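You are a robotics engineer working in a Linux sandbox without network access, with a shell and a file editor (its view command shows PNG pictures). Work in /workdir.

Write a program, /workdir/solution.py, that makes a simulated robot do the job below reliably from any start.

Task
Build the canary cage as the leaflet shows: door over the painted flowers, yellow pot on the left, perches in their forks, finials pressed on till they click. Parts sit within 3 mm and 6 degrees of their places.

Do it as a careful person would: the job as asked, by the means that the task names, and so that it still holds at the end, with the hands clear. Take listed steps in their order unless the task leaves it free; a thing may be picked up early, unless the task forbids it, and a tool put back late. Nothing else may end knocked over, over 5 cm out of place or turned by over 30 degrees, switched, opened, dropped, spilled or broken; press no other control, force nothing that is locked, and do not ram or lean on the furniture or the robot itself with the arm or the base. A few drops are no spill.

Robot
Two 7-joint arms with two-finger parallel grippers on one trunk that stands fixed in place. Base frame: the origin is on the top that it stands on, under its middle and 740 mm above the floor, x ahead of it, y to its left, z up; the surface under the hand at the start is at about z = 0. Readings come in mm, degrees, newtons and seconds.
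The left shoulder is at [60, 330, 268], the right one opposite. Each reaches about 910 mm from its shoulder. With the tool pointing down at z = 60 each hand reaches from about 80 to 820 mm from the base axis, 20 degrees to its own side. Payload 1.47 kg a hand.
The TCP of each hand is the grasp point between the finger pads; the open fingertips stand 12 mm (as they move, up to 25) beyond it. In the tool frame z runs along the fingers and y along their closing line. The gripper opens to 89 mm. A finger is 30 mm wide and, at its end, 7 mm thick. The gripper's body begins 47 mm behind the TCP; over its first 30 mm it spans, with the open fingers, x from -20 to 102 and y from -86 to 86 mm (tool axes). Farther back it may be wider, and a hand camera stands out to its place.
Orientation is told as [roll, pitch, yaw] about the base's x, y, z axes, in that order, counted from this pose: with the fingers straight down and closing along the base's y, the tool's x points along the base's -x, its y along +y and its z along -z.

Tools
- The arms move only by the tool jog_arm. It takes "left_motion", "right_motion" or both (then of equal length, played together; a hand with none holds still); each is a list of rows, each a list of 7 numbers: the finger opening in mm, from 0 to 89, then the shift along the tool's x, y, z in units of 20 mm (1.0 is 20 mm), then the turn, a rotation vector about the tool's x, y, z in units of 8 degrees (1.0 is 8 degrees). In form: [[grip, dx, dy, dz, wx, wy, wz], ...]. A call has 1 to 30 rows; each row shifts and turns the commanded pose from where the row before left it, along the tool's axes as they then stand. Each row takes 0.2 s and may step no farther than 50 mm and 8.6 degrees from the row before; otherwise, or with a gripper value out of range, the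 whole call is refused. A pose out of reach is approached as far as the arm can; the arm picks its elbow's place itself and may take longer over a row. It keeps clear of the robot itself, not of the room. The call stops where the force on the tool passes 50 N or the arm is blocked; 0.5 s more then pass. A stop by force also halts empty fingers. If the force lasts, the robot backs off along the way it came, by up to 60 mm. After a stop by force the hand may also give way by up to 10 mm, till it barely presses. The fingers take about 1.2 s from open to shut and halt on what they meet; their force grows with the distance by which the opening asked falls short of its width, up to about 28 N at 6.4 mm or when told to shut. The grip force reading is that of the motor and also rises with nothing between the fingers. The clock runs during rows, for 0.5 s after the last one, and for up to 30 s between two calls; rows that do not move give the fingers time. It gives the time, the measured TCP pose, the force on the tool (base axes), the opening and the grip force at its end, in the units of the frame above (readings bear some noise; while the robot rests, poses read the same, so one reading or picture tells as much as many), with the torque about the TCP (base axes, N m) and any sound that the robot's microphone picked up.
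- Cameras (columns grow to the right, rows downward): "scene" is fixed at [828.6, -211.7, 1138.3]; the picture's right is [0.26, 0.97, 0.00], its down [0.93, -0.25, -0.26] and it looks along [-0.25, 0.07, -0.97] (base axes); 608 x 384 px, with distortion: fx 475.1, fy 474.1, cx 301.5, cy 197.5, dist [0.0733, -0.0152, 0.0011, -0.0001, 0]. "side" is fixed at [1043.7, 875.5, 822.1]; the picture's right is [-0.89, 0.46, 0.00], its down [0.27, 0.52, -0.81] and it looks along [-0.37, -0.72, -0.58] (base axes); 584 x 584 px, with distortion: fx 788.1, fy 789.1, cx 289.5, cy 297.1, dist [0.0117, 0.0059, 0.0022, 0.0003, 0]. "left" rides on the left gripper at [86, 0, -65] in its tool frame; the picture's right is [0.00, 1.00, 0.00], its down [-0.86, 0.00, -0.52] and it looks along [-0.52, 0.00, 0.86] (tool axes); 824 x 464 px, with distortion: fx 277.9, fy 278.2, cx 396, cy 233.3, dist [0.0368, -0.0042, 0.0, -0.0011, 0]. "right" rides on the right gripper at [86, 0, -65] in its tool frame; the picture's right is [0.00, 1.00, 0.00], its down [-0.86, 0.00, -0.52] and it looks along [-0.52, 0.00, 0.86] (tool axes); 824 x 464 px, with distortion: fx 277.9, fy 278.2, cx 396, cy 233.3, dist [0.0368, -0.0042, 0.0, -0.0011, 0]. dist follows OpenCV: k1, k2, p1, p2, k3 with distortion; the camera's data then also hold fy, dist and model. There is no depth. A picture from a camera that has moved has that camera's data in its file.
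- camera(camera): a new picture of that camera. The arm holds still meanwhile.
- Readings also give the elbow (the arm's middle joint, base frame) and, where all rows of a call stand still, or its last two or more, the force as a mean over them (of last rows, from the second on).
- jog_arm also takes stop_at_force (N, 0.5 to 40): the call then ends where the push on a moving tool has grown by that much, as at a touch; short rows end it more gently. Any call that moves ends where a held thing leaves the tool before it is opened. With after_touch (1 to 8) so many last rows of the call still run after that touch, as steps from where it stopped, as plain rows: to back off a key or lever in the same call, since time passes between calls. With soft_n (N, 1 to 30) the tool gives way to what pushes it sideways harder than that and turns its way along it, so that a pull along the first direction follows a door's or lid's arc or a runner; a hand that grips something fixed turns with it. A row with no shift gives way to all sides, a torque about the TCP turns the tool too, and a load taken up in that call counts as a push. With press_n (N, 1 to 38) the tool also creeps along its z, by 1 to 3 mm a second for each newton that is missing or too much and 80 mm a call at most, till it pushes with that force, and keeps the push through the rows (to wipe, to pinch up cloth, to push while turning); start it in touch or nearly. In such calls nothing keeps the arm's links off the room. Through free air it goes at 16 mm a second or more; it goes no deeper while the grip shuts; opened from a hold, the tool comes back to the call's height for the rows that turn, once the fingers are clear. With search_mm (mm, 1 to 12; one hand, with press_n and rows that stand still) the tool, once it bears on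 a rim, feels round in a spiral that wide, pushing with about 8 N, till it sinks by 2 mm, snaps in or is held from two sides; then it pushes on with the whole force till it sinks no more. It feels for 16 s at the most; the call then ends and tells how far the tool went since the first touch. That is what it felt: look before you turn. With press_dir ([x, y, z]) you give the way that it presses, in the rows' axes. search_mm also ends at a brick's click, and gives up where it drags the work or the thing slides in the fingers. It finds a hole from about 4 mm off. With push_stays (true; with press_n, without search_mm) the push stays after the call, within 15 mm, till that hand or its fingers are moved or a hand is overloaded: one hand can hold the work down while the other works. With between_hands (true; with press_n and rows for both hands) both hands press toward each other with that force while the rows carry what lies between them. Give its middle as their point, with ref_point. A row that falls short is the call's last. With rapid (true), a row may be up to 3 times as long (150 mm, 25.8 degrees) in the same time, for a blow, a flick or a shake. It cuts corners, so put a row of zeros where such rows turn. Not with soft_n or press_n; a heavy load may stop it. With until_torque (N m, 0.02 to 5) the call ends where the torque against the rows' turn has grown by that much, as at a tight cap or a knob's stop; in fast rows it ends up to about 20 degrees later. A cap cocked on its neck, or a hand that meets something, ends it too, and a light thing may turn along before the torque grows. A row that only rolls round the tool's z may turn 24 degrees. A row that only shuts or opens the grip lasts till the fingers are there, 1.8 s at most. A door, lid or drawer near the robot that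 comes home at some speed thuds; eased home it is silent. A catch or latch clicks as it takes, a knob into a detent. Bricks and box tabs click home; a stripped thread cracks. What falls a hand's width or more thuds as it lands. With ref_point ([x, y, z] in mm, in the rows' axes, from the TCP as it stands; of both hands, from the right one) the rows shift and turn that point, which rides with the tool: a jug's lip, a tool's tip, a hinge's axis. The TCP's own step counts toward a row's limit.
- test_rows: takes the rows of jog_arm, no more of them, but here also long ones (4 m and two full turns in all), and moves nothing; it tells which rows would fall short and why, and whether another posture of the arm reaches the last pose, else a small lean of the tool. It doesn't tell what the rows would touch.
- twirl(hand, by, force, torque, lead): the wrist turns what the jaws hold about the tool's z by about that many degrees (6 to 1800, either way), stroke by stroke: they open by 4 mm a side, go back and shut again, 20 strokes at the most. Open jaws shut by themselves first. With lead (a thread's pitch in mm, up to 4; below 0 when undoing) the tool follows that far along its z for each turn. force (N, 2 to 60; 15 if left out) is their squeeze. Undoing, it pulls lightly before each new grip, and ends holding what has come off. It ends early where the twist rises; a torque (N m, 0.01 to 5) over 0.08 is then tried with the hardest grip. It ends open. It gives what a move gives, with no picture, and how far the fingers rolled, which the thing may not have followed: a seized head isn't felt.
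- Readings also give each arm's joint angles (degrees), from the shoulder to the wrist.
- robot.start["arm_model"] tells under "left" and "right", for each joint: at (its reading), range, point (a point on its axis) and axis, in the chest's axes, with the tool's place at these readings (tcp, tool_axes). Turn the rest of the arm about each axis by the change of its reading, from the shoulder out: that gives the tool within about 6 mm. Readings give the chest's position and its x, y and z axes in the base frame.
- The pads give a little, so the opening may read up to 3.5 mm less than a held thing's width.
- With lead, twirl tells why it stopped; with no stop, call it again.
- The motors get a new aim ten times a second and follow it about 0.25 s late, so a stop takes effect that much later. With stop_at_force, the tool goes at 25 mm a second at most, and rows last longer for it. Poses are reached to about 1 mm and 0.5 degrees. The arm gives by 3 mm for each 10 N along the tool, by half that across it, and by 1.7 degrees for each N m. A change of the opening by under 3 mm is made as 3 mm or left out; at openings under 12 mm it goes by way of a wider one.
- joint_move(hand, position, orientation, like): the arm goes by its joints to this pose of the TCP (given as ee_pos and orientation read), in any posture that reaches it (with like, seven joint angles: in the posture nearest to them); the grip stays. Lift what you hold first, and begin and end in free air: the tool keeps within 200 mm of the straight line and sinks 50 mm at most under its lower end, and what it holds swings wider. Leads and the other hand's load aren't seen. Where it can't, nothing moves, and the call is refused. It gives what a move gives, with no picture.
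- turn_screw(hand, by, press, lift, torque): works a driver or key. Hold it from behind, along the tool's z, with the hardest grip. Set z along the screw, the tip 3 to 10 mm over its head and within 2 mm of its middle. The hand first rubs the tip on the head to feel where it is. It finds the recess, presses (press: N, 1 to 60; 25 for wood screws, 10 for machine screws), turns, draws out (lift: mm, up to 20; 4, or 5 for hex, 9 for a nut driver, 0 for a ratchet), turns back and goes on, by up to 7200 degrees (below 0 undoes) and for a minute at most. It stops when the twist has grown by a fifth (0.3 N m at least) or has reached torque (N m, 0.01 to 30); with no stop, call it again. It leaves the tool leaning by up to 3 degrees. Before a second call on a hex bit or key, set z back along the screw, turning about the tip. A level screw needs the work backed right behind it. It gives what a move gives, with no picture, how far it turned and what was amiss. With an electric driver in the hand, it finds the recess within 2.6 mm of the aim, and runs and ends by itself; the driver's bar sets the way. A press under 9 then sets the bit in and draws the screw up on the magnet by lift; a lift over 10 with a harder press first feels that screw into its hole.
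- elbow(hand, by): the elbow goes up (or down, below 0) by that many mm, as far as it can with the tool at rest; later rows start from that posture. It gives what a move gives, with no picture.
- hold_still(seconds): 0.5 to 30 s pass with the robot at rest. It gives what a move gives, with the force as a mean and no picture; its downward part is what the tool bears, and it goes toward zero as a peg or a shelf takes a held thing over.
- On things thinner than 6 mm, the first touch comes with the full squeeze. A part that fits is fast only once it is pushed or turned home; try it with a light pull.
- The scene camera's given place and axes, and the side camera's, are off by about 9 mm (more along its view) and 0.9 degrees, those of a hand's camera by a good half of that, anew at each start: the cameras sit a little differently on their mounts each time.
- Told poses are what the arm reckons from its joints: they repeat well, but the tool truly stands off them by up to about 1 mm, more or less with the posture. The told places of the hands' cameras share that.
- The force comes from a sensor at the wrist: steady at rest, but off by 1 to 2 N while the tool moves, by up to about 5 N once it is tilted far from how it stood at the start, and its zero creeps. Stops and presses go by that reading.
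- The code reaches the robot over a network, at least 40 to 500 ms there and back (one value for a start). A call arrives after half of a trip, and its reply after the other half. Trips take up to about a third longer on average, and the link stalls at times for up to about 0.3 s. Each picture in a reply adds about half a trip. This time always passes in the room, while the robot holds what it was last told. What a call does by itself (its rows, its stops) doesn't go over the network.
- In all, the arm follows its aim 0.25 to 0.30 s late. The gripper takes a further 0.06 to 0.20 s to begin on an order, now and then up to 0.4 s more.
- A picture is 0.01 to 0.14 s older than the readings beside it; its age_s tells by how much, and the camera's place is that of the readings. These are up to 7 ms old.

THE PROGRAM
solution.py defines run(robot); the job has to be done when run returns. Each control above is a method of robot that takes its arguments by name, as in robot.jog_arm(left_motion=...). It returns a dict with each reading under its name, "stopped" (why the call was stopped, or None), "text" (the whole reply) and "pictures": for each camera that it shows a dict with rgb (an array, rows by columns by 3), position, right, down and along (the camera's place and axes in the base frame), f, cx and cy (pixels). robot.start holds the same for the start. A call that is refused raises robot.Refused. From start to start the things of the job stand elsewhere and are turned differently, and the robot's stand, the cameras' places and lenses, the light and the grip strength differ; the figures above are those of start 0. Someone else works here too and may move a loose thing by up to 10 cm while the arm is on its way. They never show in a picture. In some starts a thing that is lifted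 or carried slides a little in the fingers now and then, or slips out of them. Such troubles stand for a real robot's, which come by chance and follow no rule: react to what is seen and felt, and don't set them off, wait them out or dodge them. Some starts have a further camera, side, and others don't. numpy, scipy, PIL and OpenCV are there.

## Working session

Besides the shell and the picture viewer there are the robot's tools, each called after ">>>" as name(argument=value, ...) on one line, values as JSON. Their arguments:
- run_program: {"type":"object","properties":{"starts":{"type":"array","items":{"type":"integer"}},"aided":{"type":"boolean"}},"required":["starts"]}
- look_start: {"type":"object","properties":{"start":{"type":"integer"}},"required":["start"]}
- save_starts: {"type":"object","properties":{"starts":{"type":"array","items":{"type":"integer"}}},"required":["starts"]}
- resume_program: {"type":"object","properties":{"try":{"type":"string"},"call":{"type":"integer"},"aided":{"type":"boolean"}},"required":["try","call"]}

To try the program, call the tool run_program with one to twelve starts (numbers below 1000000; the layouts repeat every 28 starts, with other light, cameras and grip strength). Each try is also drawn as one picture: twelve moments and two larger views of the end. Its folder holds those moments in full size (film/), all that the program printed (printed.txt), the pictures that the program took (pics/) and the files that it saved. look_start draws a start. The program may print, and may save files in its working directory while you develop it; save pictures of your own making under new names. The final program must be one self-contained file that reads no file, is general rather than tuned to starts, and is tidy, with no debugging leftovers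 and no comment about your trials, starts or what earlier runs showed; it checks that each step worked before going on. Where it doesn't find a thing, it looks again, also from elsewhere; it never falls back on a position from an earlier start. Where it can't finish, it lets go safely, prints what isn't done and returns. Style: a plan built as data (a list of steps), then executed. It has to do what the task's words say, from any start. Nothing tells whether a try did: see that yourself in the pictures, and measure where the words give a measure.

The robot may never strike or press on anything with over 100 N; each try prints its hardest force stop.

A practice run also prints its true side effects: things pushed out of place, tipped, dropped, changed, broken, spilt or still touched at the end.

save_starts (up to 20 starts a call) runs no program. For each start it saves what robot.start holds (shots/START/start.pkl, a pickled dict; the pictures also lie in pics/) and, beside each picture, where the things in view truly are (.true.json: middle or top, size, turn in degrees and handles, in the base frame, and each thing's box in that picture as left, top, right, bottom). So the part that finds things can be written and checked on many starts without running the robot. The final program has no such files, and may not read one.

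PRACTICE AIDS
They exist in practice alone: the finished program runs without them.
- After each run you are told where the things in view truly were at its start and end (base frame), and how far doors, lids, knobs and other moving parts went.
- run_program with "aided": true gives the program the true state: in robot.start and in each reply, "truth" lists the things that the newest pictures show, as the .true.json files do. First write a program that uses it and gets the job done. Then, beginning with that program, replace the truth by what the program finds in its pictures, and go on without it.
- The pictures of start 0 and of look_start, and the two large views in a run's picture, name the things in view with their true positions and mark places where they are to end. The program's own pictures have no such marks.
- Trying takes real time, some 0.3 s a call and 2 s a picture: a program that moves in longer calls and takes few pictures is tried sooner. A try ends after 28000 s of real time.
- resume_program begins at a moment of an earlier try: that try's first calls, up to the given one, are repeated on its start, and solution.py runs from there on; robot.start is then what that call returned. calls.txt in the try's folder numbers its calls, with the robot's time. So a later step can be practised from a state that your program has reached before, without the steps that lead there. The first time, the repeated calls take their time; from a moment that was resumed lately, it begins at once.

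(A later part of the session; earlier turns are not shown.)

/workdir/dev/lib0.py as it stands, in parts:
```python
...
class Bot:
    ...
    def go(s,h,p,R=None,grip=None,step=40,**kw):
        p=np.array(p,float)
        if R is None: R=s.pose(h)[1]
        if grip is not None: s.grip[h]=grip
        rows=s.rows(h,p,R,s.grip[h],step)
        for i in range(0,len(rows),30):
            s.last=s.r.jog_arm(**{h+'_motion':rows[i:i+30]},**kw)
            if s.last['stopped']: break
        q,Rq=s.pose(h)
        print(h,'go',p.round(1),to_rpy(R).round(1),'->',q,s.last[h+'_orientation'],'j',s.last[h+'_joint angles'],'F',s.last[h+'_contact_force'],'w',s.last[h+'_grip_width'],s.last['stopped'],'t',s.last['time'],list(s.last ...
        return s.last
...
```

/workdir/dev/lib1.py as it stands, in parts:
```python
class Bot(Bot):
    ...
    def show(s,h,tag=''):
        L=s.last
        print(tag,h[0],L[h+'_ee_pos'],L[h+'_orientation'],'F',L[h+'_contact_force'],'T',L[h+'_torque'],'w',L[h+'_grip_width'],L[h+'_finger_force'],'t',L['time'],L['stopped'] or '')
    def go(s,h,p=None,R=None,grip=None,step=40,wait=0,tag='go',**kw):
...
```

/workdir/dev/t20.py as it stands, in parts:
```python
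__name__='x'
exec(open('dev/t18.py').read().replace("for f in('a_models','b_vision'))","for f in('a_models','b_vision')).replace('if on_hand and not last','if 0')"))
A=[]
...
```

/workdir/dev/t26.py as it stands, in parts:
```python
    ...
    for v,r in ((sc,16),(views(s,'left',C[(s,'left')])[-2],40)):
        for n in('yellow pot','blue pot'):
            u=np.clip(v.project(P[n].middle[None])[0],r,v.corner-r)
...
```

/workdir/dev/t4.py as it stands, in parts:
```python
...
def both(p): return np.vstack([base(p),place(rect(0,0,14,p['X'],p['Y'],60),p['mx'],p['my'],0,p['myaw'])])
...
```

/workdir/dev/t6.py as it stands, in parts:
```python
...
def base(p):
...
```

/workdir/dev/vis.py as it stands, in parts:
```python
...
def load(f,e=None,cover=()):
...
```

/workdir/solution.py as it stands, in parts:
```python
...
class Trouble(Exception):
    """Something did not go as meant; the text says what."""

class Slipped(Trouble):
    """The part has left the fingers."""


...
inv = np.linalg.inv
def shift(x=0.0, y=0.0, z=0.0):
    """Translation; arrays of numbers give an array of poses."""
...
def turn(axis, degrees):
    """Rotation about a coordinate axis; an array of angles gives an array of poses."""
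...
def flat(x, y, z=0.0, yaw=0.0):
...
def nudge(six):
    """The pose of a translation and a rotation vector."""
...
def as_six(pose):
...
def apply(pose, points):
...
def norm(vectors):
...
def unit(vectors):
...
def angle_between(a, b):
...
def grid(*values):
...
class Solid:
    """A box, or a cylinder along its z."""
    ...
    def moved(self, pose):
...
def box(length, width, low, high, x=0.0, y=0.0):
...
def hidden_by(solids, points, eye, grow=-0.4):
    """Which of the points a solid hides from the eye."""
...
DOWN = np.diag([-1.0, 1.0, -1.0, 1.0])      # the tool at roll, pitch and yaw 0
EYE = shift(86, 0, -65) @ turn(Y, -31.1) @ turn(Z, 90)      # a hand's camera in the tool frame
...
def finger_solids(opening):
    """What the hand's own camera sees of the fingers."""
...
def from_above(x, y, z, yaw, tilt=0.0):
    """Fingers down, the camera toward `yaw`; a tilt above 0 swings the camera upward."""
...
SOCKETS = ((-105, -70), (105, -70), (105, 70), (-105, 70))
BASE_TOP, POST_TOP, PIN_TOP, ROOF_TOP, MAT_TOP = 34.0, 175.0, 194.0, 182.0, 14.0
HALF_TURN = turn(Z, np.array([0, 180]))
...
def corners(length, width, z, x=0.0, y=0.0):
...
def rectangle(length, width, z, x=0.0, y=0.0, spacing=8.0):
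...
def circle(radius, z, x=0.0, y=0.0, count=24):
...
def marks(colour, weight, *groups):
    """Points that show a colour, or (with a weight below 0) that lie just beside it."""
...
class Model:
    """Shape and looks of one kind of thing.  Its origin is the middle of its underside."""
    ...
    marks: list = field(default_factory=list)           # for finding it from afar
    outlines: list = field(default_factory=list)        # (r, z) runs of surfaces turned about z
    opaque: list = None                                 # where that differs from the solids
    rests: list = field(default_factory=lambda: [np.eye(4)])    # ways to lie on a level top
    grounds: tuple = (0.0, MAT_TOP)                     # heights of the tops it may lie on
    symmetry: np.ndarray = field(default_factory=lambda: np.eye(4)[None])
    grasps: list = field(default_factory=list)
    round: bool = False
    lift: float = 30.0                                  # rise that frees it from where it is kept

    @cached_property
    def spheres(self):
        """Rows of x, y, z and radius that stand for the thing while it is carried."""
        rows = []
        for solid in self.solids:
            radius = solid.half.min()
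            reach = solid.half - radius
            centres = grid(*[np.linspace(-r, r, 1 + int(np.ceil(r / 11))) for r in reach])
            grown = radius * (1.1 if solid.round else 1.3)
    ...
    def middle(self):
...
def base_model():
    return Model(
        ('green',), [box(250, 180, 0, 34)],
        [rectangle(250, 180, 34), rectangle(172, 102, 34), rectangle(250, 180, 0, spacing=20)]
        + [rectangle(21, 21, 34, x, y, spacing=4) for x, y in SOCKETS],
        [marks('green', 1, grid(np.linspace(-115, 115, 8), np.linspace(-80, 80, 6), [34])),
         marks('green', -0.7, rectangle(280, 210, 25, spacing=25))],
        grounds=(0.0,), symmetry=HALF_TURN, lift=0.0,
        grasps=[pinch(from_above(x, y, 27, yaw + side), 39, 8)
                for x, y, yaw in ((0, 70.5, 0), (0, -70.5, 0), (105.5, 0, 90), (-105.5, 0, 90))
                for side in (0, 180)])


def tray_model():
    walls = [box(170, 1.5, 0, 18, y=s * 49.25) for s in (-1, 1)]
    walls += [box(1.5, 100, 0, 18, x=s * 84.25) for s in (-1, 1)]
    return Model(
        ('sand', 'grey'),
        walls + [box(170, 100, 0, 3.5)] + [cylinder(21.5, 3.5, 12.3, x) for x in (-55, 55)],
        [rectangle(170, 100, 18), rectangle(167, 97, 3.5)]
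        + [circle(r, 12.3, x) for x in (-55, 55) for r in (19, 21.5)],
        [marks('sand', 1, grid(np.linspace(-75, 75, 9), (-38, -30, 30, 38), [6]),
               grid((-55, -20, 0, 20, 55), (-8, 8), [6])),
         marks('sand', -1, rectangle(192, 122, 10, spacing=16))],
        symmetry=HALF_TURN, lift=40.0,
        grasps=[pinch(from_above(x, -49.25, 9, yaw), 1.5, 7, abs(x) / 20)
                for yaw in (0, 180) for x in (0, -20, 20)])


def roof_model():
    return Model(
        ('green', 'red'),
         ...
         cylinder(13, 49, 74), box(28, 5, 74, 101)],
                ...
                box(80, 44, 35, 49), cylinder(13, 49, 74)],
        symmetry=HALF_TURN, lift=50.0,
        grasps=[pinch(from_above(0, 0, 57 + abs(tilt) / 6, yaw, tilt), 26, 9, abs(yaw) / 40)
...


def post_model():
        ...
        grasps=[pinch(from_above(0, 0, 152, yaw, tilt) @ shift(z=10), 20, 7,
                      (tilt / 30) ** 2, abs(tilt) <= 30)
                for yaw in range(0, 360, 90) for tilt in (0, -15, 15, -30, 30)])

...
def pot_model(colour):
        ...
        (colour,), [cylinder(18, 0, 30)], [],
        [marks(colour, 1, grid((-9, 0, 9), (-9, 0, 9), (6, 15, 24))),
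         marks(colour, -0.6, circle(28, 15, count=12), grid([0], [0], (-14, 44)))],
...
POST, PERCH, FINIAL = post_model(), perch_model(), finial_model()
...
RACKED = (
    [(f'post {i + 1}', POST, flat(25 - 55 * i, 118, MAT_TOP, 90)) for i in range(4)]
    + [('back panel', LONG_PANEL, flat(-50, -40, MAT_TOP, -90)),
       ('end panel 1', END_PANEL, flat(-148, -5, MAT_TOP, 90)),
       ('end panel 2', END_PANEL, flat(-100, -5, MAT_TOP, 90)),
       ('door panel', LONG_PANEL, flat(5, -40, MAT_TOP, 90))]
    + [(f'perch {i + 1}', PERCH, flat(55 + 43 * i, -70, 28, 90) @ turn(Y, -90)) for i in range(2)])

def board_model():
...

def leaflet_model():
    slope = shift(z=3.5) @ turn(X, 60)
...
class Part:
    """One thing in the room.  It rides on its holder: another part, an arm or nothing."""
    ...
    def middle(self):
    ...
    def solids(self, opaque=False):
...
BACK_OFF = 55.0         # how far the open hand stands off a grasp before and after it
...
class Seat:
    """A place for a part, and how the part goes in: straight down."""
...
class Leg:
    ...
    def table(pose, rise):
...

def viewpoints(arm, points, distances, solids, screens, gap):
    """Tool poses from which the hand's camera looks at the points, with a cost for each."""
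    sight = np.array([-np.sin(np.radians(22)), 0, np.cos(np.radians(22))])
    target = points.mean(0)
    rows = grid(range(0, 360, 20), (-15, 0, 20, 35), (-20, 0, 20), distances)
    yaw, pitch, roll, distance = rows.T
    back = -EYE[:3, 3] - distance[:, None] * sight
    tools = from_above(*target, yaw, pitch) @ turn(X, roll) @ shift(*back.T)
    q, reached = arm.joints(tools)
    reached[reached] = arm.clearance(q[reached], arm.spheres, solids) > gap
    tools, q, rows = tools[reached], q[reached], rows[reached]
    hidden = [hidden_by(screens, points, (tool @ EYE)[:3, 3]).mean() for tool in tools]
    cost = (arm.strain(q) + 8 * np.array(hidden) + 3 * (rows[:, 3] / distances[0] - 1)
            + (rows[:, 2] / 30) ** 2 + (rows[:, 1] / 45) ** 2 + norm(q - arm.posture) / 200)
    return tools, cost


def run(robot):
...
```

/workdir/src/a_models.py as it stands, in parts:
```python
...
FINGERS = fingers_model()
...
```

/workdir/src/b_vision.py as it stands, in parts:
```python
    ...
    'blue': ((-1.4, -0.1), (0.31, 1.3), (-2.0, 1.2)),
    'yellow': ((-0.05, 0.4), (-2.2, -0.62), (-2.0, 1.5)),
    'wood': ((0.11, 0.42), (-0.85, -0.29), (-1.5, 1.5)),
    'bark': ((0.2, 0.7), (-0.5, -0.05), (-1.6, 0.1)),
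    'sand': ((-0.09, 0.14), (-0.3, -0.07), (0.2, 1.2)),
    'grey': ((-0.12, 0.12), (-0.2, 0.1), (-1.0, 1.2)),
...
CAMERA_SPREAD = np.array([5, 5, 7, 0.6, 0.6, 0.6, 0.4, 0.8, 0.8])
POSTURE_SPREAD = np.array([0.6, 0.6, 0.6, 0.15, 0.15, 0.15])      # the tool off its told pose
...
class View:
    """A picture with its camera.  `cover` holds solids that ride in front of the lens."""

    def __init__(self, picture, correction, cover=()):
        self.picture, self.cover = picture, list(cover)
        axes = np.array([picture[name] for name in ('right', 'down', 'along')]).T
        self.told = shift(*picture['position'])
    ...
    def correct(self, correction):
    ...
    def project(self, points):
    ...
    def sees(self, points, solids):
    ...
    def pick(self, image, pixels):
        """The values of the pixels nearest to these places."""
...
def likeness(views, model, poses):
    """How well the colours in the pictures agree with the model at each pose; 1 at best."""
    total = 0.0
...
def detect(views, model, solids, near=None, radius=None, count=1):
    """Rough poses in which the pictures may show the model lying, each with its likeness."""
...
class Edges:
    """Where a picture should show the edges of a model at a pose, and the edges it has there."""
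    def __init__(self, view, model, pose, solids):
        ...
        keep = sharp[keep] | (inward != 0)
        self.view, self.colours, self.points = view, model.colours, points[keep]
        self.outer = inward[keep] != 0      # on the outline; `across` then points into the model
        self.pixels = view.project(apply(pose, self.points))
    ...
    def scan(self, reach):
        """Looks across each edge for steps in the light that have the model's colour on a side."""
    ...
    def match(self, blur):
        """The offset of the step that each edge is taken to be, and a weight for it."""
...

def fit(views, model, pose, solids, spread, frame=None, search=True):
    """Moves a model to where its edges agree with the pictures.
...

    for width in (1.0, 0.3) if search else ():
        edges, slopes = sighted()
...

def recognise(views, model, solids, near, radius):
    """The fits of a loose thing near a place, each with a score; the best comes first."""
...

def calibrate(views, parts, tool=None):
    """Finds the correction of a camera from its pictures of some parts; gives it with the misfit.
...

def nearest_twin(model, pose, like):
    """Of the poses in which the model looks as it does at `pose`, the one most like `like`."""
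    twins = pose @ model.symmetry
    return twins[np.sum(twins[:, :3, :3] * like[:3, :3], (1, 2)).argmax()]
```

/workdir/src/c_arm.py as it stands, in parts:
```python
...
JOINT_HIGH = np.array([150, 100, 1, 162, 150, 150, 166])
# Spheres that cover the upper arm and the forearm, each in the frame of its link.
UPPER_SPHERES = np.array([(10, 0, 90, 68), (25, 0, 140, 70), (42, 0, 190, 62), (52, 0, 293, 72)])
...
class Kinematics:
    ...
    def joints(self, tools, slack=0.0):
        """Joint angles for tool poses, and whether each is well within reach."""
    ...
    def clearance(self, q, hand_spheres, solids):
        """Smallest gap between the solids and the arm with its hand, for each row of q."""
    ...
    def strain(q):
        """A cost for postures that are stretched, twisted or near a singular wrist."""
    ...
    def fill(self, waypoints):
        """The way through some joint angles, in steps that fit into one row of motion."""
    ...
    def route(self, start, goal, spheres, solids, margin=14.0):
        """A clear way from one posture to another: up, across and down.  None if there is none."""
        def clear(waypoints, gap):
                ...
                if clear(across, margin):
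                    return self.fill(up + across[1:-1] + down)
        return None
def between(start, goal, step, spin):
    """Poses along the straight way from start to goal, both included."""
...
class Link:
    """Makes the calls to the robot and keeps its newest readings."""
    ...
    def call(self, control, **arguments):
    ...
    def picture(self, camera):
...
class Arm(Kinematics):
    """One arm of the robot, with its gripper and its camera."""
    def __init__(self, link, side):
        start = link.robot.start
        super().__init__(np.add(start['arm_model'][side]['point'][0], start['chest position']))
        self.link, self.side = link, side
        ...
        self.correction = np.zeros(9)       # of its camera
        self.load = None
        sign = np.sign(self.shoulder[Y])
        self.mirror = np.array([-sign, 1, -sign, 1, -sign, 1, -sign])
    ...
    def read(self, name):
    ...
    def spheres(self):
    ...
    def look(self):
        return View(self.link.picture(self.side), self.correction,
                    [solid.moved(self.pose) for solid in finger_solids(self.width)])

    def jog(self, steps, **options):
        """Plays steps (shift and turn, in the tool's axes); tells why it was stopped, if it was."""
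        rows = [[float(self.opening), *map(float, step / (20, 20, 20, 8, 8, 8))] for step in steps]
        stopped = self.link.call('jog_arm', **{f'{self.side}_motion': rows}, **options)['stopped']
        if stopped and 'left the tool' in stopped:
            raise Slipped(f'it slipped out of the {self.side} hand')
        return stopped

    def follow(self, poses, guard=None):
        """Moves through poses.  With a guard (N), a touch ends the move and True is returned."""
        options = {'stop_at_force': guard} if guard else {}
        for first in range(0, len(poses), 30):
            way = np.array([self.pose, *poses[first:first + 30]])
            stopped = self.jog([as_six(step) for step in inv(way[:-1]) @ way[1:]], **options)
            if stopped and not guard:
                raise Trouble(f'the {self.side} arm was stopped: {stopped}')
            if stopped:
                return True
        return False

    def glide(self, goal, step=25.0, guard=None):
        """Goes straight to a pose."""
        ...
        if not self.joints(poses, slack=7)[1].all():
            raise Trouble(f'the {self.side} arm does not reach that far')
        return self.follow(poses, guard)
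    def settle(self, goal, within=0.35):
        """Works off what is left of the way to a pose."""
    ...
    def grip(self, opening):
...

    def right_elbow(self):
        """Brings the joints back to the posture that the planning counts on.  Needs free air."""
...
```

View /workdir/v/m0.png

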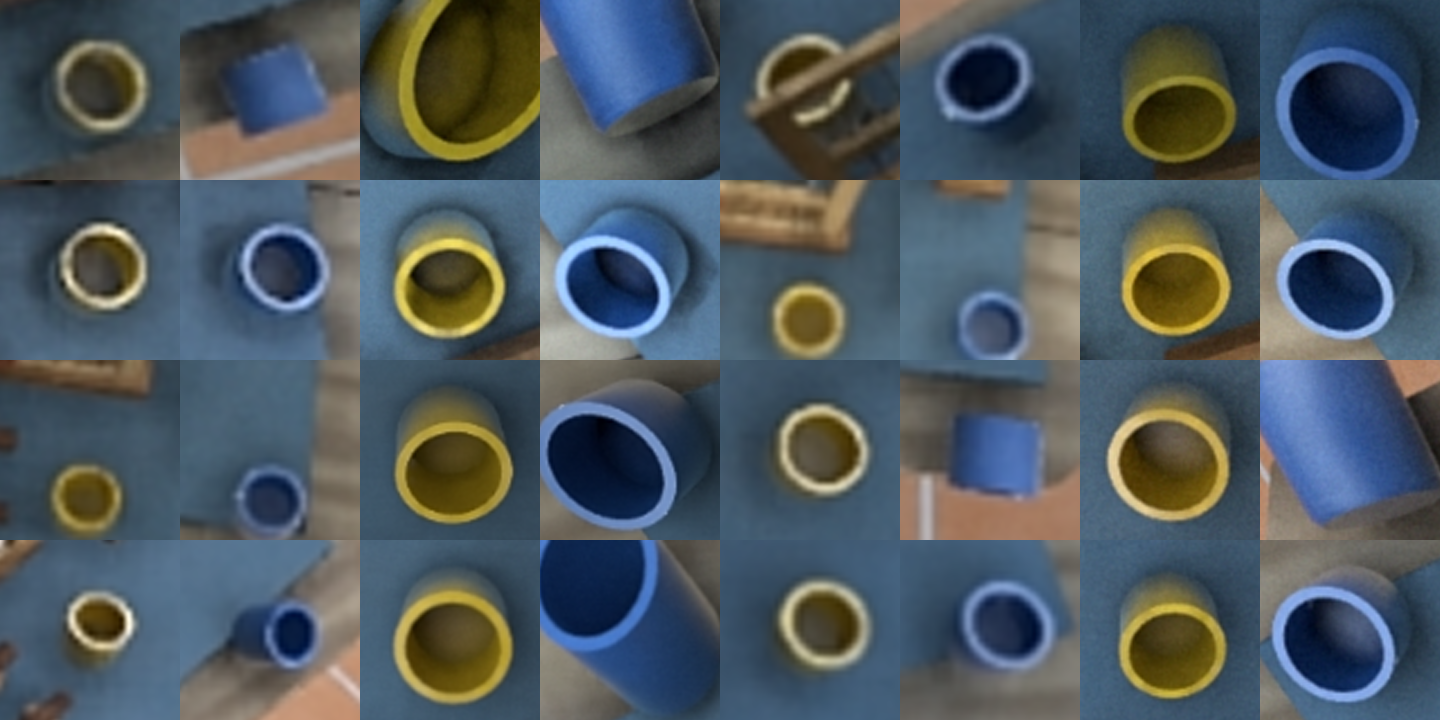

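View /workdir/v/m1.png

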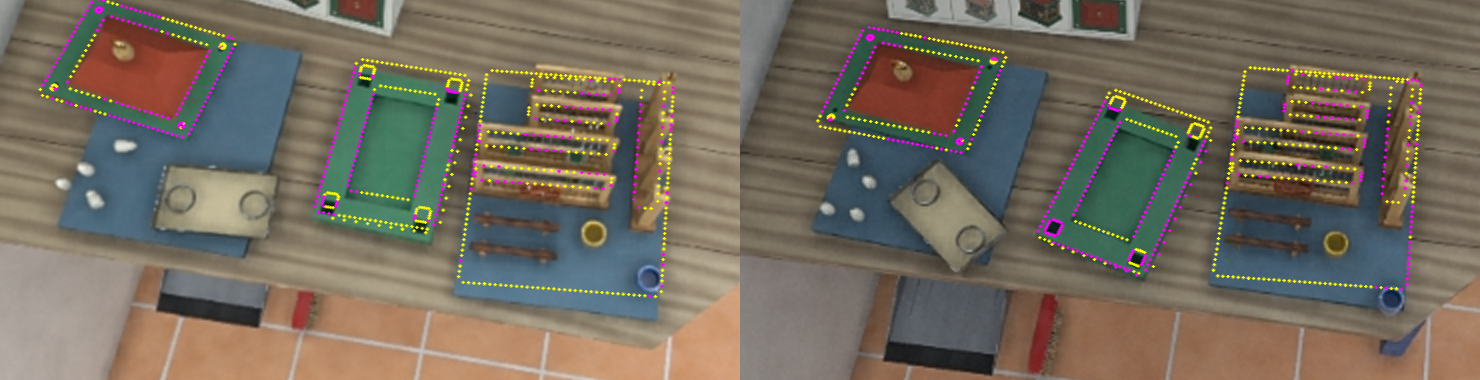

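```bash
cd /workdir && python - <<'E'
import re
def sub(f,a,b,n=1):
    s=open(f).read();assert s.count(a)>=1,(f,a);open(f,'w').write(s.replace(a,b) if n==0 else s.replace(a,b,n))
A,B,C,D=['src/%s.py'%n for n in('a_models','b_vision','c_arm','d_plan')]
# models
sub(A,"""    lift: float = 30.0                                  # rise that frees it from where it is kept
""","""    lift: float = 30.0                                  # rise that frees it from where it is kept
    play: tuple = (4, 0.5, 4, 0.7, 5, 0.7)              # how it may shift and turn in the fingers
""")
sub(A,"""        [marks('green', 1, grid(np.linspace(-115, 115, 8), np.linspace(-80, 80, 6), [34])),
         marks('green', -0.7, rectangle(280, 210, 25, spacing=25))],""","""        [marks('green', 1, rectangle(230, 160, 34, spacing=20), rectangle(190, 120, 34, spacing=20)),
         marks('green', -0.7, rectangle(280, 210, 25, spacing=25)),
         marks('red', -0.7, grid((-60, 0, 60), (-35, 0, 35), [34]))],""")
sub(A,"""        [marks('sand', 1, grid(np.linspace(-75, 75, 9), (-38, -30, 30, 38), [6]),
               grid((-55, -20, 0, 20, 55), (-8, 8), [6])),
         marks('sand', -1, rectangle(192, 122, 10, spacing=16))],
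        symmetry=HALF_TURN, lift=40.0,""","""        [marks('sand', 1, floor), marks('sand', -0.8, beside),
         marks('mat', 0.2, beside), marks('mat', -0.5, floor)],
        symmetry=HALF_TURN, lift=40.0, play=(4, 0.7, 3, 3, 4, 0.7),""")
sub(A,"""    walls += [box(1.5, 100, 0, 18, x=s * 84.25) for s in (-1, 1)]
""","""    walls += [box(1.5, 100, 0, 18, x=s * 84.25) for s in (-1, 1)]
    floor = np.vstack([grid(np.linspace(-72, 72, 9), (-36, -28, 28, 36), [6]),
                       grid((-55, -20, 0, 20, 55), (-8, 8), [6])])
    beside = rectangle(196, 126, 10, spacing=16)
""")
sub(A,"symmetry=HALF_TURN, lift=50.0,","symmetry=HALF_TURN, lift=50.0, play=(3, 0.7, 3, 2, 4, 3),")
sub(A,"""        [marks(colour, 1, grid((-9, 0, 9), (-9, 0, 9), (6, 15, 24))),""","""        [marks(colour, 1, circle(16, 29, count=12), circle(13, 23, count=8), circle(13, 12, count=8)),""")
sub(A,"""                      (tilt / 30) ** 2, abs(tilt) <= 30)
                for yaw in range(0, 360, 90) for tilt in (0, -15, 15, -30, 30)])""","""                      (tilt / 30) ** 2)
                for yaw in range(0, 360, 90) for tilt in (0, -15, 15, -30, 30, -45, 45)])""")
sub(A,"""def leaflet_model():""","""def mat_model():
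    \"\"\"The mat on which roof, tray and finials are laid out.\"\"\"
    return Model(
        ('mat',), [box(340, 280, 0, MAT_TOP)], [rectangle(340, 280, MAT_TOP)],
        [marks('mat', 1.5, grid(np.linspace(-160, 160, 12), np.linspace(-130, 130, 10), [12])),
         marks('mat', -1, rectangle(366, 306, 7, spacing=20))],
        grounds=(0.0,), symmetry=HALF_TURN)


def leaflet_model():""")
sub(B,"'sand': ((-0.09, 0.14), (-0.3, -0.07), (0.2, 1.2)),","'sand': ((-0.09, 0.09), (-0.26, -0.05), (0.1, 1.2)),")
sub(B,"'yellow': ((-0.05, 0.4), (-2.2, -0.62), (-2.0, 1.5)),","'yellow': ((-0.05, 0.3), (-2.2, -0.55), (-2.0, 1.5)),")
sub(B,"""        self.view, self.colours, self.points = view, model.colours, points[keep]
""","""        self.view, self.colours, self.pose, self.points = view, model.colours, pose, points[keep]
""")
s=open(B).read()
a=s.index('def fit(views');b=s.index('    for width in (1.0, 0.3)')
s=s[:a]+'''def fit(views, model, pose, solids, spread, frame=None, riders=()):
    """Moves a model to where its edges agree with the pictures.

    `spread` tells how far the pose may be off, in shifts and turns about the axes of `frame`.
    `riders` are further models that move with it, each with its pose on it.
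    """
    if frame is None:
        frame = shift(*apply(pose, model.middle[None])[0])
    spread, six = np.array(spread, float), np.zeros(6)
    pieces = [(model, np.eye(4)), *riders]

    def posed(values):
        return frame @ nudge(values * spread) @ inv(frame) @ pose

    def sighted():
        now, edges = posed(six), []
        for piece, local in pieces:
            screens = solids + [solid.moved(now @ place) for other, place in pieces
                                if place is not local for solid in other.opaque or other.solids]
            edges += [Edges(view, piece, now @ local, screens) for view in views]
        moves = [posed(six + 0.01 * step) @ inv(now) for step in np.eye(6)]
        slopes = [np.concatenate([e.offsets(move @ e.pose) for e in edges]) for move in moves]
        return edges, np.array(slopes).T * 100

'''+s[b:]
s=s.replace("for width in (1.0, 0.3) if search else ():","for width in (1.0, 0.3):")
a=s.index('def calibrate(');b=s.index('def nearest_twin')
s=s[:a]+'''def calibrate(views, base, tool):
    """Finds the correction of a hand's camera from its pictures of the base and the fingertips.

    `tool` is the pose of the open hand in the first picture.  Gives the correction, the pose
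    at which this arm sees the base, and the misfit in pixels.
    """
    model, sets = base.model, []
    for view in views:
        pose = base.pose
        for _, rough in detect([view], model, [], base.middle, 45)[:1]:
            pose = nearest_twin(model, rough, pose)
        sets.append(Edges(view, model, fit([view], model, pose, [], (5, 5, 5, 1, 1, 2)).pose, []).scan(4))
    spread = np.r_[CAMERA_SPREAD, 30, 30, 5, np.tile(POSTURE_SPREAD, len(views))]

    def arrange(values):
        camera, (x, y, yaw), errors = np.split(values * spread, [9, 12])
        for view in views:
            view.correct(camera)
        return base.pose @ flat(x, y, 0, yaw), errors.reshape(-1, 6)

    def gaps(values):
        pose, errors = arrange(values)
        poses = [pose @ nudge(error) for error in errors] + [tool]
        return np.concatenate([(edges.offsets(pose) - offsets)[weights > 0.3]
                               for edges, pose, (offsets, weights) in zip(sets, poses, matches)])

    def residuals(values, scale):
        gap = gaps(values)
        return np.r_[np.sign(gap) * scale * np.sqrt(np.log1p((gap / scale) ** 2)), values / 2]

    values = np.zeros(len(spread))
    for last in (False, True):
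        matches = [edges.match(1.2) for edges in sets]
        for scale in (20, 2, 0.5):
            values = least_squares(residuals, values, args=(scale,)).x
        pose = arrange(values)[0]
        if not last:
            views[0].cover = []
            seen = fit(views[:1], FINGERS, tool, [], (2, 2, 2, 0, 0, 0), tool).pose
            sets.append(Edges(views[0], FINGERS, seen, []).scan(4))
    return views[0].correction, pose, np.median(np.abs(gaps(values)))


def flower_contrast(view, pose, solids):
    """How much redder than the paint beside them the flowers' places look; None if hidden."""
    flowers = grid(np.add.outer((-28, 0, 28), (-5, 0, 5)).ravel(), [-90.6], (13, 18, 23))
    bare = grid((-90, -75, -60, 60, 75, 90), [-90.6], (13, 18, 23))
    reds = []
    for points in (apply(pose, flowers), apply(pose, bare)):
        seen = view.sees(points, solids)
        if seen.mean() < 0.45:
            return None
        reds.append(np.median(view.pick(view.light, view.project(points[seen]))[:, 0]))
    return np.log((reds[0] + 0.002) / (reds[1] + 0.002))


'''+s[b:]
a=s.index('def nearest_twin')
s=s[:a]+'''def nearest_twin(model, pose, like):
    """Of the poses in which the model looks as it does at `pose`, the one most like `like`."""
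    twins = pose @ model.symmetry
    twin = twins[np.sum(twins[:, :3, :3] * like[:3, :3], (1, 2)).argmax()]
    return twin @ turn(Z, as_six(inv(twin) @ like)[5]) if model.round else twin
'''
open(B,'w').write(s)
# arm
s=open(C).read()
s=s.replace('''        """A clear way from one posture to another: up, across and down.  None if there is none."""''','''        """A clear way between two postures, as postures going up, across and down; or None."""''')
s=s.replace("return self.fill(up + across[1:-1] + down)","return up, across, down")
a=s.index('    def right_elbow');
s=s[:a]+'''    def swing(self, posture):
        """Goes to a posture by the joints, through free air."""
        pose = self.tool(posture)
        angles = Rotation.from_matrix((pose @ DOWN)[:3, :3]).as_euler('xyz', degrees=True)
        self.check(self.link.call('joint_move', hand=self.side, position=pose[:3, 3].tolist(),
                                  orientation=angles.tolist(), like=(posture * self.mirror).tolist()))

    def travel(self, goal, solids):
        """Goes to a pose by a clear way."""
        posture, reached = self.joints(goal, slack=3)
        way = self.route(self.posture, posture, self.spheres, solids) if reached else None
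        if way is None:
            raise NoWay(f'the {self.side} arm has no clear way')
        up, across, down = way
        self.follow(self.tool(self.fill(up)[1:]))
        for a, b in zip(across, across[1:]):
            hops = int(np.ceil(np.max(np.abs(b - a) / HOP)))
            for hop in np.linspace(a, b, hops + 1)[1:]:
                self.swing(hop)
        self.follow(self.tool(self.fill(down)[1:]))
        self.settle(goal, 1.5)
'''
s=s.replace('''    def jog(self, steps, **options):
        """Plays steps (shift and turn, in the tool's axes); tells why it was stopped, if it was."""
        rows = [[float(self.opening), *map(float, step / (20, 20, 20, 8, 8, 8))] for step in steps]
        stopped = self.link.call('jog_arm', **{f'{self.side}_motion': rows}, **options)['stopped']
        if stopped and 'left the tool' in stopped:
            raise Slipped(f'it slipped out of the {self.side} hand')
        return stopped
''','''    def check(self, reading, may_stop=False):
        """Tells whether a move was stopped; raises if that was not allowed for, or the load is lost."""
        stopped = reading['stopped']
        if self.load is not None and ('left the tool' in str(stopped) or self.width < self.held - 4):
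            raise Slipped(f'it slipped out of the {self.side} hand')
        if stopped and not may_stop:
            raise Trouble(f'the {self.side} arm was stopped: {stopped}')
        return bool(stopped)

    def jog(self, steps, **options):
        """Plays steps (shift and turn, in the tool's axes); tells whether a touch ended them."""
        rows = [[float(self.opening), *map(float, step / (20, 20, 20, 8, 8, 8))] for step in steps]
        return self.check(self.link.call('jog_arm', **{f'{self.side}_motion': rows}, **options),
                          may_stop=bool(options))
''')
s=s.replace('''            stopped = self.jog([as_six(step) for step in inv(way[:-1]) @ way[1:]], **options)
            if stopped and not guard:
                raise Trouble(f'the {self.side} arm was stopped: {stopped}')
            if stopped:
                return True
''','''            if self.jog([as_six(step) for step in inv(way[:-1]) @ way[1:]], **options):
                return True
''')
s=s.replace("raise Trouble(f'the {self.side} arm does not reach that far')","raise NoWay(f'the {self.side} arm does not reach that far')")
s=s.replace("        self.load = None\n","        self.load, self.held = None, 0.0    # the part in its fingers, and their opening on it\n")
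s=s.replace("# Spheres that cover the upper arm","HOP = np.array([40, 30, 30, 40, 60, 40, 100])      # longest step of each joint in one free move\n# Spheres that cover the upper arm")
open(C,'w').write(s)
sub(A,'''class Slipped(Trouble):''','''class NoWay(Trouble):
    """An arm can't get to a pose; it has not moved."""


class Slipped(Trouble):''')
s=open(D).read()
a=s.index('def viewpoints')
s=s[:a]+'''def viewpoints(arm, points, distances, solids, screens, gap):
    """Tool poses from which the hand's camera looks at the points, with its rays and their costs."""
    sight = np.array([-np.sin(np.radians(22)), 0, np.cos(np.radians(22))])
    rows = grid(range(0, 360, 20), (-15, 0, 20, 35), (-20, 0, 20), distances)
    yaw, pitch, roll, distance = rows.T
    back = -EYE[:3, 3] - distance[:, None] * sight
    tools = from_above(*points.mean(0), yaw, pitch) @ turn(X, roll) @ shift(*back.T)
    q, reached = arm.joints(tools)
    reached[reached] = arm.clearance(q[reached], arm.spheres, solids) > gap
    tools, q, rows = tools[reached], q[reached], rows[reached]
    rays = tools[:, :3, :3] @ sight
    hidden = [hidden_by(screens, points, (tool @ EYE)[:3, 3]).mean() for tool in tools]
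    cost = (arm.strain(q) + 8 * np.array(hidden) + 3 * (rows[:, 3] / distances[0] - 1)
            + (rows[:, 2] / 30) ** 2 + (rows[:, 1] / 45) ** 2 + norm(q - arm.posture) / 200
            + (angle_between(rays, np.array([0, 0, -1.0])) / 35) ** 2)
    return tools, rays, cost
'''
open(D,'w').write(s)
E
cat > src/e_look.py <<'E'


# ------------------------------------------------------------------------------- finding things

SURE = 0.8              # score from which a loose thing counts as recognised
ON_TABLE = (4, 4, 0.5, 0.2, 0.2, 2)     # how far the pose of a big, flat thing may be off
FINIALS = [f'finial {i + 1}' for i in range(4)]


class Room:
    """What the robot knows of the things round it, and its ways of finding them."""

    def __init__(self, robot):
        self.link = Link(robot)
        self.arms = [Arm(self.link, side) for side in ('left', 'right')]
        models = {'leaflet': leaflet_model(), 'base': base_model(), 'board': board_model(),
                  'mat': mat_model(), 'roof': roof_model(), 'tray': tray_model(),
                  'yellow pot': pot_model('yellow'), 'blue pot': pot_model('blue'),
                  **{name: model for name, model, _ in RACKED}, **dict.fromkeys(FINIALS, FINIAL)}
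        self.parts = {name: Part(name, model) for name, model in models.items()}
        self.base, self.board, self.mat = (self.parts[name] for name in ('base', 'board', 'mat'))
        self.scene_correction = np.zeros(9)
        self.fence = []

    def screens(self, *but):
        """The solids that hide things, without those of some parts."""
        return [solid for part in self.parts.values() if part.known and part not in but
                for solid in part.solids(opaque=True)]

    def obstacles(self, *but):
        """The solids that the arms must keep clear of."""
        loads = [arm.load for arm in self.arms]
        return self.fence + [solid for part in self.parts.values()
                             if part.known and part not in (*but, *loads) for solid in part.solids()]

    def nearest_arm(self, point):
        return min(self.arms, key=lambda arm: norm(point - arm.shoulder))

    def park(self, *arms):
        for arm in arms:
            if norm(as_six(inv(arm.parking) @ arm.pose)) > 10:
                arm.travel(arm.parking, self.obstacles())

    def move(self, arm, tool):
        """Brings one hand to a pose, with the other out of the way."""
        self.park(*[other for other in self.arms if other is not arm])
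        arm.travel(tool, self.obstacles())

    def tour(self, arm, points, distances, count, but=(), apart=35.0, gap=25.0):
        """Looks at some points from several sides; yields each view while the hand is there."""
        tools, rays, cost = viewpoints(arm, points, distances, self.obstacles(), self.screens(*but), gap)
        novelty = np.full(len(tools), apart)
        for _ in range(count + 4):
            if count == 0 or not np.isfinite(cost).any():
                return
            best = np.argmin(cost - novelty / 7)
            try:
                self.move(arm, tools[best])
            except NoWay:
                cost[norm(tools[:, :3, 3] - tools[best, :3, 3]) < 50] = np.inf
                continue
            spin = angle_between(tools[:, :3, X], tools[best, :3, X]) * (apart > 45)
            novelty = np.minimum(novelty, angle_between(rays, rays[best]) + spin / 2)
            count -= 1
            yield arm.look()

    def scene(self):
        self.park(*self.arms)
        return View(self.link.picture('scene'), self.scene_correction)

    def raise_arms(self):
        """Takes the hands straight up and aside, so that the scene camera sees the table."""
        for arm in self.arms:
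            pose = arm.pose
            pose[Z, 3] = max(pose[Z, 3], arm.parking[Z, 3])
            arm.follow(between(arm.pose, pose, 30, 5)[1:])
            arm.swing(arm.joints(arm.parking)[0])

    def find_big_things(self):
        """Finds the leaflet, the roof, the base, the kit board and the mat from afar."""
        view = self.scene()
        for name in ('leaflet', 'roof', 'base', 'board', 'mat'):
            part = self.parts[name]
            found = detect([view], part.model, self.board.solids() if part is self.mat else [])
            if not found or found[0][0] < 0.3:
                raise Trouble(f'the {name} is not to be seen')
            part.pose = fit([view], part.model, found[0][1], self.screens(part), ON_TABLE).pose
        for name, _, local in RACKED:
            self.parts[name].put(self.board.pose @ local, self.board)
        outward = (self.mat.middle - self.board.middle)[:2]
        edge = flat(*self.mat.middle[:2], 0, np.degrees(np.arctan2(outward[Y], outward[X])))
        self.fence = [box(200, 2000, 0, 1000, x=410).moved(edge)]

    def calibrate_cameras(self):
        """Calibrates each hand's camera on the base, and shifts the scene camera to agree."""
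        from_afar = self.base.pose
        for arm in self.arms:
            for _ in range(3):
                sockets = apply(self.base.pose, corners(210, 140, BASE_TOP + 1))
                views = list(self.tour(arm, sockets, (260, 320, 380), 5, [self.base], 90.0, 40.0))
                if len(views) < 3:
                    raise Trouble(f'the {arm.side} hand gets no view of the base')
                correction, pose, misfit = calibrate(views, self.base, views[0].told @ inv(EYE) if 0 else views[0].tool)
                if misfit < 0.3:
                    break
                self.find_big_things()
            else:
                raise Trouble(f'the {arm.side} camera could not be calibrated')
            arm.correction, self.base.pose = correction, pose
        error = (self.base.pose - from_afar)[:3, 3]
        for name in ('leaflet', 'roof', 'board', 'mat'):
            self.parts[name].pose = shift(*error) @ self.parts[name].pose
        self.scene_correction[:3] += self.scene().told[:3, :3].T @ error

    def find_front(self):
        """Turns the base's frame so that the painted flowers are on its -y side."""
        options = []
        for arm, twin in itertools.product(self.arms, self.base.pose @ HALF_TURN):
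            points = apply(twin, grid((-75, -28, 0, 28, 75), [-91], (13, 23)))
            tools, rays, cost = viewpoints(arm, points, (220, 280, 340), self.obstacles(), self.screens(), 25)
            cost = cost + 40 * np.maximum(0.45 - rays @ twin[:3, Y], 0)
            options += [(cost[i], arm, tools[i], twin) for i in np.argsort(cost)[:4]]
        for _, arm, tool, twin in sorted(options, key=lambda option: option[0]):
            try:
                self.move(arm, tool)
            except NoWay:
                continue
            view = arm.look()
            twin = fit([view], self.base.model, twin, self.screens(self.base), ON_TABLE).pose
            contrast = flower_contrast(view, twin, self.screens(self.base))
            if contrast is not None and not 0.3 < contrast < 0.7:
                self.base.pose = twin if contrast > 0.5 else twin @ turn(Z, 180)
                return
        raise Trouble('the painted flowers are not to be seen')

    def survey_mats(self):
        """Measures the kit board and the mat from close by, and finds what lies loose on them."""
        for top, names in ((self.board, ['yellow pot', 'blue pot']), (self.mat, ['roof', 'tray', *FINIALS])):
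            arm = self.nearest_arm(top.middle)
            outward = unit((top.middle - arm.shoulder) * (1, 1, 0))
            points = top.middle + 70 * outward + grid((-60, 60), (-60, 60), [10])
            riders = [part for part in self.parts.values() if part.holder is top]
            views = list(self.tour(arm, points, (300, 360), 2))
            top.pose = fit(views, top.model, top.pose, self.screens(top, *riders), ON_TABLE,
                           riders=[(part.model, part.local) for part in riders]).pose
            for part in (self.parts[name] for name in names):
                near, radius = (part.middle, 40) if part.known else (top.middle, 300)
                self.recognise(part, views, near, radius)

    def recognise(self, part, views, near, radius):
        """Looks for a loose part in some pictures, and notes its pose if it is there."""
        screens = self.screens(part)
        found = recognise(views, part.model, screens, near, radius) if views else []
        if not found or found[0][0] < SURE:
            return False
        level = found[0][1]
        leaning = fit(views, part.model, level.pose, screens, (3, 3, 3, 10, 10, 10))
        part.put(leaning.pose if len(views) > 1 and leaning.support > level.support + 0.08 else level.pose)
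        return True

    def inspect(self, part, near, radius):
        """Looks for a loose part near a place, from two sides."""
        reach = max(170, 1.1 * part.model.size, 2 * radius)
        points = near + grid((-8, 8), (-8, 8), [5])
        views = list(self.tour(self.nearest_arm(near), points, reach * np.array([1, 1.3, 1.6]), 2, [part]))
        if part.model is FINIAL:
            self.mat.pose = fit(views, self.mat.model, self.mat.pose, self.screens(self.mat),
                                (1.5, 1.5, 0.3, 0.1, 0.1, 0.4)).pose
        return self.recognise(part, views, near, radius)

    def locate(self, part):
        """Finds a loose part: where it last was, then round there, then anywhere on the table."""
        if part.known:
            last = part.middle
            last[Z] = min(last[Z], 30)
            if self.inspect(part, last, 15) or self.inspect(part, last, 140) and self.inspect(part, part.middle, 15):
                return
        part.holder = part.local = None
        for score, pose in detect([self.scene()], part.model, self.screens(), count=2)[:3]:
            if score > 0.25 and self.inspect(part, apply(pose, part.model.middle[None])[0], 45):
                return
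        for share, out in grid((0, 1, 0.5, -0.2, 1.2), (110, -60, -230)):
            along = self.mat.middle - self.board.middle
            place = self.board.middle + share * along + out * unit(np.cross((0, 0, 1), along))
            views = list(self.tour(self.nearest_arm(place), place[None], (330, 400), 1))
            if self.recognise(part, views, place, 220) and self.inspect(part, part.middle, 25):
                return
        part.holder = part.local = None
        raise Trouble(f'the {part.name} is not to be found')
E
sed -i 's/views\[0\].told @ inv(EYE) if 0 else views\[0\].tool/views[0].tool/' src/e_look.py
python - <<'E'
def sub(f,a,b):
    s=open(f).read();assert s.count(a)==1,(f,a);open(f,'w').write(s.replace(a,b))
B,C='/workdir/src/b_vision.py','/workdir/src/c_arm.py'
sub(B,'''    """A picture with its camera.  `cover` holds solids that ride in front of the lens."""

    def __init__(self, picture, correction, cover=()):
        self.picture, self.cover = picture, list(cover)
''','''    """A picture with its camera; for a hand's camera also with the tool's pose and its opening."""

    def __init__(self, picture, correction, tool=None, opening=89.0):
        self.picture, self.tool = picture, tool
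        self.cover = [] if tool is None else [solid.moved(tool) for solid in finger_solids(opening)]
''')
sub(C,'''        return View(self.link.picture(self.side), self.correction,
                    [solid.moved(self.pose) for solid in finger_solids(self.width)])''','''        self.link.call('hold_still', seconds=0.5)
        return View(self.link.picture(self.side), self.correction, self.pose, self.width)''')
sub(B,"def calibrate(views, base, tool):","def calibrate(views, base):")
sub(B,"""    `tool` is the pose of the open hand in the first picture.  Gives the correction, the pose
    at which this arm sees the base, and the misfit in pixels.
    \"\"\"
    model, sets = base.model, []""","""    Gives the correction, the pose at which this arm sees the base, and the misfit in pixels.
    \"\"\"
    model, tool, sets = base.model, views[0].tool, []""")
sub('/workdir/src/e_look.py',"calibrate(views, self.base, views[0].tool)","calibrate(views, self.base)")
E
cat > src/f_work.py <<'E'


# ------------------------------------------------------------------------------------ building

TOUCH = 6.0             # N, at which a guarded move ends
PRESS = 38.0            # N, for the finials
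IN_RACK = (2.5, 2.5, 0.8, 1.2, 1.2, 1.5)
SEEN = 0.45             # least support for a fit of something whose place is about known


class Builder(Room):
    """Takes the parts and fits them into the cage."""

    def measure_cage(self, views):
        """Measures the base again, together with the posts and the roof where they are on it."""
        riders = [part for part in self.parts.values()
                  if part.holder is self.base and (part.model is POST or part.name == 'roof')]
        found = fit(views, self.base.model, self.base.pose, self.screens(self.base, *riders),
                    (3, 3, 0.7, 0.15, 0.15, 1), riders=[(part.model, part.local) for part in riders])
        if found.count > 40 and found.support > SEEN:
            self.base.pose = found.pose
        return found

    def measure_load(self, arm, view):
        """Measures how the part sits in the fingers; gives how far its farthest point had moved."""
        part, before = arm.load, arm.load.pose
        found = fit([view], part.model, before, self.screens(part), part.model.play, arm.pose)
        if found.support < SEEN:
            found = fit([view], part.model, before, self.screens(part), np.multiply(part.model.play, 3), arm.pose)
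        if found.support < SEEN:
            raise Trouble(f'the {part.name} is not seen in the hand')
        part.pose = nearest_twin(part.model, found.pose, before)
        return displacement(part.model, before, part.pose)

    def take(self, part, leg):
        """Looks once more from just above, grips the part and lifts it."""
        arm, grasp = leg.arm, leg.grasp
        hold = inv(part.pose) @ leg.source @ grasp.tool
        if grasp.opening < arm.opening:
            arm.grip(grasp.opening)
        self.move(arm, part.pose @ hold @ shift(z=-BACK_OFF))
        arm.grip(grasp.opening)
        spread, frame = ((3, 3, 0.7, 0.5, 0.5, 200 / part.model.size), None) if part.holder is None else (IN_RACK, part.pose)
        found = fit([arm.look()], part.model, part.pose, self.screens(part), spread, frame)
        if found.support < SEEN:
            raise Trouble(f'the {part.name} is not where it was')
        part.pose = nearest_twin(part.model, found.pose, part.pose)
        tool = part.pose @ hold
        arm.glide(tool @ shift(z=-25))
        arm.settle(tool @ shift(z=-25), 0.6)
        touched = arm.glide(tool, 3, TOUCH)
        if not touched:
            arm.grip(grasp.width - 8)
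        if touched or abs(arm.width - grasp.width) > 3:
            arm.grip(grasp.opening)
            arm.glide(tool @ shift(z=-BACK_OFF))
            raise Trouble(f'the fingers did not get hold of the {part.name}')
        part.put(arm.pose @ inv(grasp.tool), arm)
        arm.load, arm.held = part, arm.width
        arm.glide(shift(z=part.model.lift) @ arm.pose, 8)

    def aim(self, arm, seat):
        """Brings the part over its seat, by pictures that show both."""
        part = arm.load
        for _ in range(4):
            view = arm.look()
            self.measure_load(arm, view)
            if seat.final:
                cage = self.measure_cage([view])
                if cage.count > 40 and cage.support < SEEN:
                    raise Trouble('the cage is not where it was')
            over = shift(z=seat.hover) @ nearest_twin(part.model, seat.pose, part.pose)
            error = displacement(part.model, over, part.pose)
            arm.settle(over @ inv(part.local))
            if error < 1.5:
                break

    def lower(self, arm, seat):
        """Lowers the part onto its seat; tells whether it went in."""
        part = arm.load
        goal = nearest_twin(part.model, seat.pose, part.pose)

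        def tool(height):
            return shift(z=height) @ goal @ inv(part.local)

        arm.settle(tool(seat.depth + 4))
        if seat.depth > 20:
            if arm.glide(tool(seat.depth - 12), 1.5, TOUCH):
                return False
            if self.measure_load(arm, arm.look()) > 3:
                return False
            arm.glide(tool(6), 4, 2 * TOUCH)
        arm.glide(tool(seat.short - 1.5), 1.5, TOUCH)
        self.measure_load(arm, arm.look())
        return displacement(part.model, goal, part.pose) < seat.short + 3.5

    def press(self, arm):
        """Presses straight down, hard; tells whether something clicked."""
        down = arm.pose[:3, :3].T @ (0, 0, -1)
        arm.jog([np.zeros(6)] * 12, press_n=PRESS, press_dir=down.tolist())
        return 'click' in self.link.reading['text']

    def put(self, part, leg):
        """Carries the part to its seat, fits it there and lets go."""
        arm, seat = leg.arm, leg.seat
        self.move(arm, shift(z=seat.hover) @ leg.goal @ inv(part.local))
        for _ in range(4):
            self.aim(arm, seat)
            if self.lower(arm, seat):
                break
            arm.glide(shift(z=seat.hover + (seat.pose - part.pose)[Z, 3]) @ arm.pose, 8)
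        else:
            raise Trouble(f'the {part.name} does not go in')
        if seat.final and part.model is FINIAL:
            self.press(arm)
        part.put(nearest_twin(part.model, seat.pose, part.pose), seat.holder if seat.final else None)
        arm.load = None
        arm.grip(leg.grasp.opening)
        arm.glide(arm.pose @ shift(z=-BACK_OFF), 12)

    def sits_right(self, part, views):
        """Whether the pictures show a part at its place in the cage."""
        self.measure_cage(views)
        found = fit(views, part.model, part.pose, self.screens(part), (2, 2, 1.5, 2, 2, 2))
        return found.support > SEEN and displacement(part.model, part.pose, found.pose) < 3

    def fit_part(self, name, seat):
        """Brings one part to its seat, setting it down on the way where it needs another grasp."""
        part, trouble = self.parts[name], None
        for _ in range(6):
            try:
                if part.holder is None:
                    self.locate(part)
                leg = plan_leg(self.arms, part, seat, self.board, self.obstacles(part))
                if leg is None:
                    raise Trouble(f'no grasp brings the {name} to its place')
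                self.take(part, leg)
                self.put(part, leg)
                if leg.seat.final:
                    self.sits_right(part, [leg.arm.look()])
                    return
            except Trouble as error:
                raise
        raise trouble


def displacement(model, pose, other):
    """How far the farthest point of a part is moved from one pose to the other."""
    points = model.spheres[:, :3]
    return norm(apply(pose, points) - apply(nearest_twin(model, other, pose), points)).max()


# ------------------------------------------------------------------------------------- the job

def make_plan(builder):
    """The job as a list of steps: what each brings about, its action and the action's arguments."""
    def fit_step(name, local, depth, hover, short=0.0):
        return f'{name} fitted', builder.fit_part, (name, Seat(builder.base, local, depth, hover, short))

    return [
        ('arms out of the view', builder.raise_arms, ()),
        ('base and kit found', builder.find_big_things, ()),
        ('cameras calibrated', builder.calibrate_cameras, ()),
        ('front of the base found', builder.find_front, ()),
        ('loose parts found', builder.survey_mats, ()),
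        fit_step('tray', shift(z=24), 10, 25, 3),
        fit_step('yellow pot', shift(-55, 0, 27.5), 9, 24),
        fit_step('blue pot', shift(55, 0, 27.5), 9, 24),
        *[fit_step(f'post {i + 1}', flat(*SOCKETS[i], 10, 90 * i), 24, 38) for i in range(4)],
        fit_step('back panel', flat(0, 70, BASE_TOP, 180), 141, 168),
        fit_step('end panel 1', flat(-105, 0, BASE_TOP, 90), 141, 168),
        fit_step('end panel 2', flat(105, 0, BASE_TOP, 90), 141, 168),
        fit_step('door panel', flat(0, -70, BASE_TOP, 0), 141, 168),
        *[fit_step(f'perch {i + 1}', flat(x, 0, 107, 90) @ turn(Y, -90), 8, 88) for i, x in enumerate((-44, 44))],
        fit_step('roof', shift(z=POST_TOP), 19, 34),
        *[fit_step(name, shift(*socket, ROOF_TOP), 12, 26, 6) for name, socket in zip(FINIALS, SOCKETS)],
        ('hands clear', builder.park, builder.arms),
    ]


def run(robot):
    builder = Builder(robot)
    plan = make_plan(builder)
    for index, (_, action, arguments) in enumerate(plan):
        try:
            action(*arguments)
        except Trouble as trouble:
            print(f'Stopped: {trouble}.  Not done:', ', '.join(step[0] for step in plan[index:]))
            return
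    print('The cage is built.')
E
cat > dev/z_log.py <<'E'


# ======================= dev only =======================
import sys as _sys, time as _time, pickle as _pickle, os as _os, traceback as _tb
np.set_printoptions(precision=1, suppress=True, linewidth=200)
_L = open('log.txt', 'w'); _S = {'n': 0, 'pic': 0, 'b': None, 'ov': 0}
def _log(*a): print(*a, file=_L, flush=True)
def _desc(p): return '(%.1f %.1f %.1f|%.1f|%s)' % (*p[:3, 3], np.degrees(np.arctan2(p[1, 0], p[0, 0])), np.round(p[:3, 2], 2).tolist())
def _name(model):
    for p in _S['b'].parts.values():
        if p.model is model: return p.name.split()[0] if model in () or p.name[-1].isdigit() else p.name
    return '?'
_call = Link.call
def _c(self, control, **k):
    _S['n'] += 1
    r = _call(self, control, **k)
    side = k.get('hand') or ('left' if 'left_motion' in k else 'right' if 'right_motion' in k else None)
    if side:
        n = len(k.get(side + '_motion', []))
        opt = {a: b for a, b in k.items() if a in ('stop_at_force', 'press_n', 'search_mm', 'soft_n')}
        snd = [l for l in r['text'].split('\n') if 'sound' in l.lower() or 'click' in l or 'thud' in l]
        _log('   #%d t%.0f %s %s%s %s w%.1f F%s j3=%.0f' % (_S['n'], r['time'], control[:3], side[0], n or '', np.array(r[side + '_ee_pos']), r[side + '_grip_width'], np.array(r[side + '_contact_force']), r[side + '_joint angles'][2]), opt or '', r['stopped'] or '', snd or '')
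    return r
Link.call = _c
def _p(self, camera):
    _S['n'] += 1; _S['pic'] += 1
    r = self.robot.camera(camera=camera); _S['truth'] = r.get('truth')
    pic = r['pictures'][camera]; pic['n'] = _S['n']
    return pic
Link.picture = _p
_fit = fit
def fit(views, model, pose, solids, spread, frame=None, riders=()):
    t = _time.process_time(); r = _fit(views, model, pose, solids, spread, frame, riders)
    who = _sys._getframe(1).f_code.co_name; up = _sys._getframe(2).f_code.co_name
    if who not in ('recognise', 'calibrate') or 'self' in _sys._getframe(1).f_locals:
        fr = shift(*apply(pose, model.middle[None])[0]) if frame is None else frame
        _log('  fit %s<%s %s pics%s sup %.2f n%d d%s -> %s %.1fs' % (who, up, _name(model), [v.picture['n'] for v in views], r.support, r.count, as_six(inv(fr) @ r.pose @ inv(pose) @ fr), _desc(r.pose), _time.process_time() - t))
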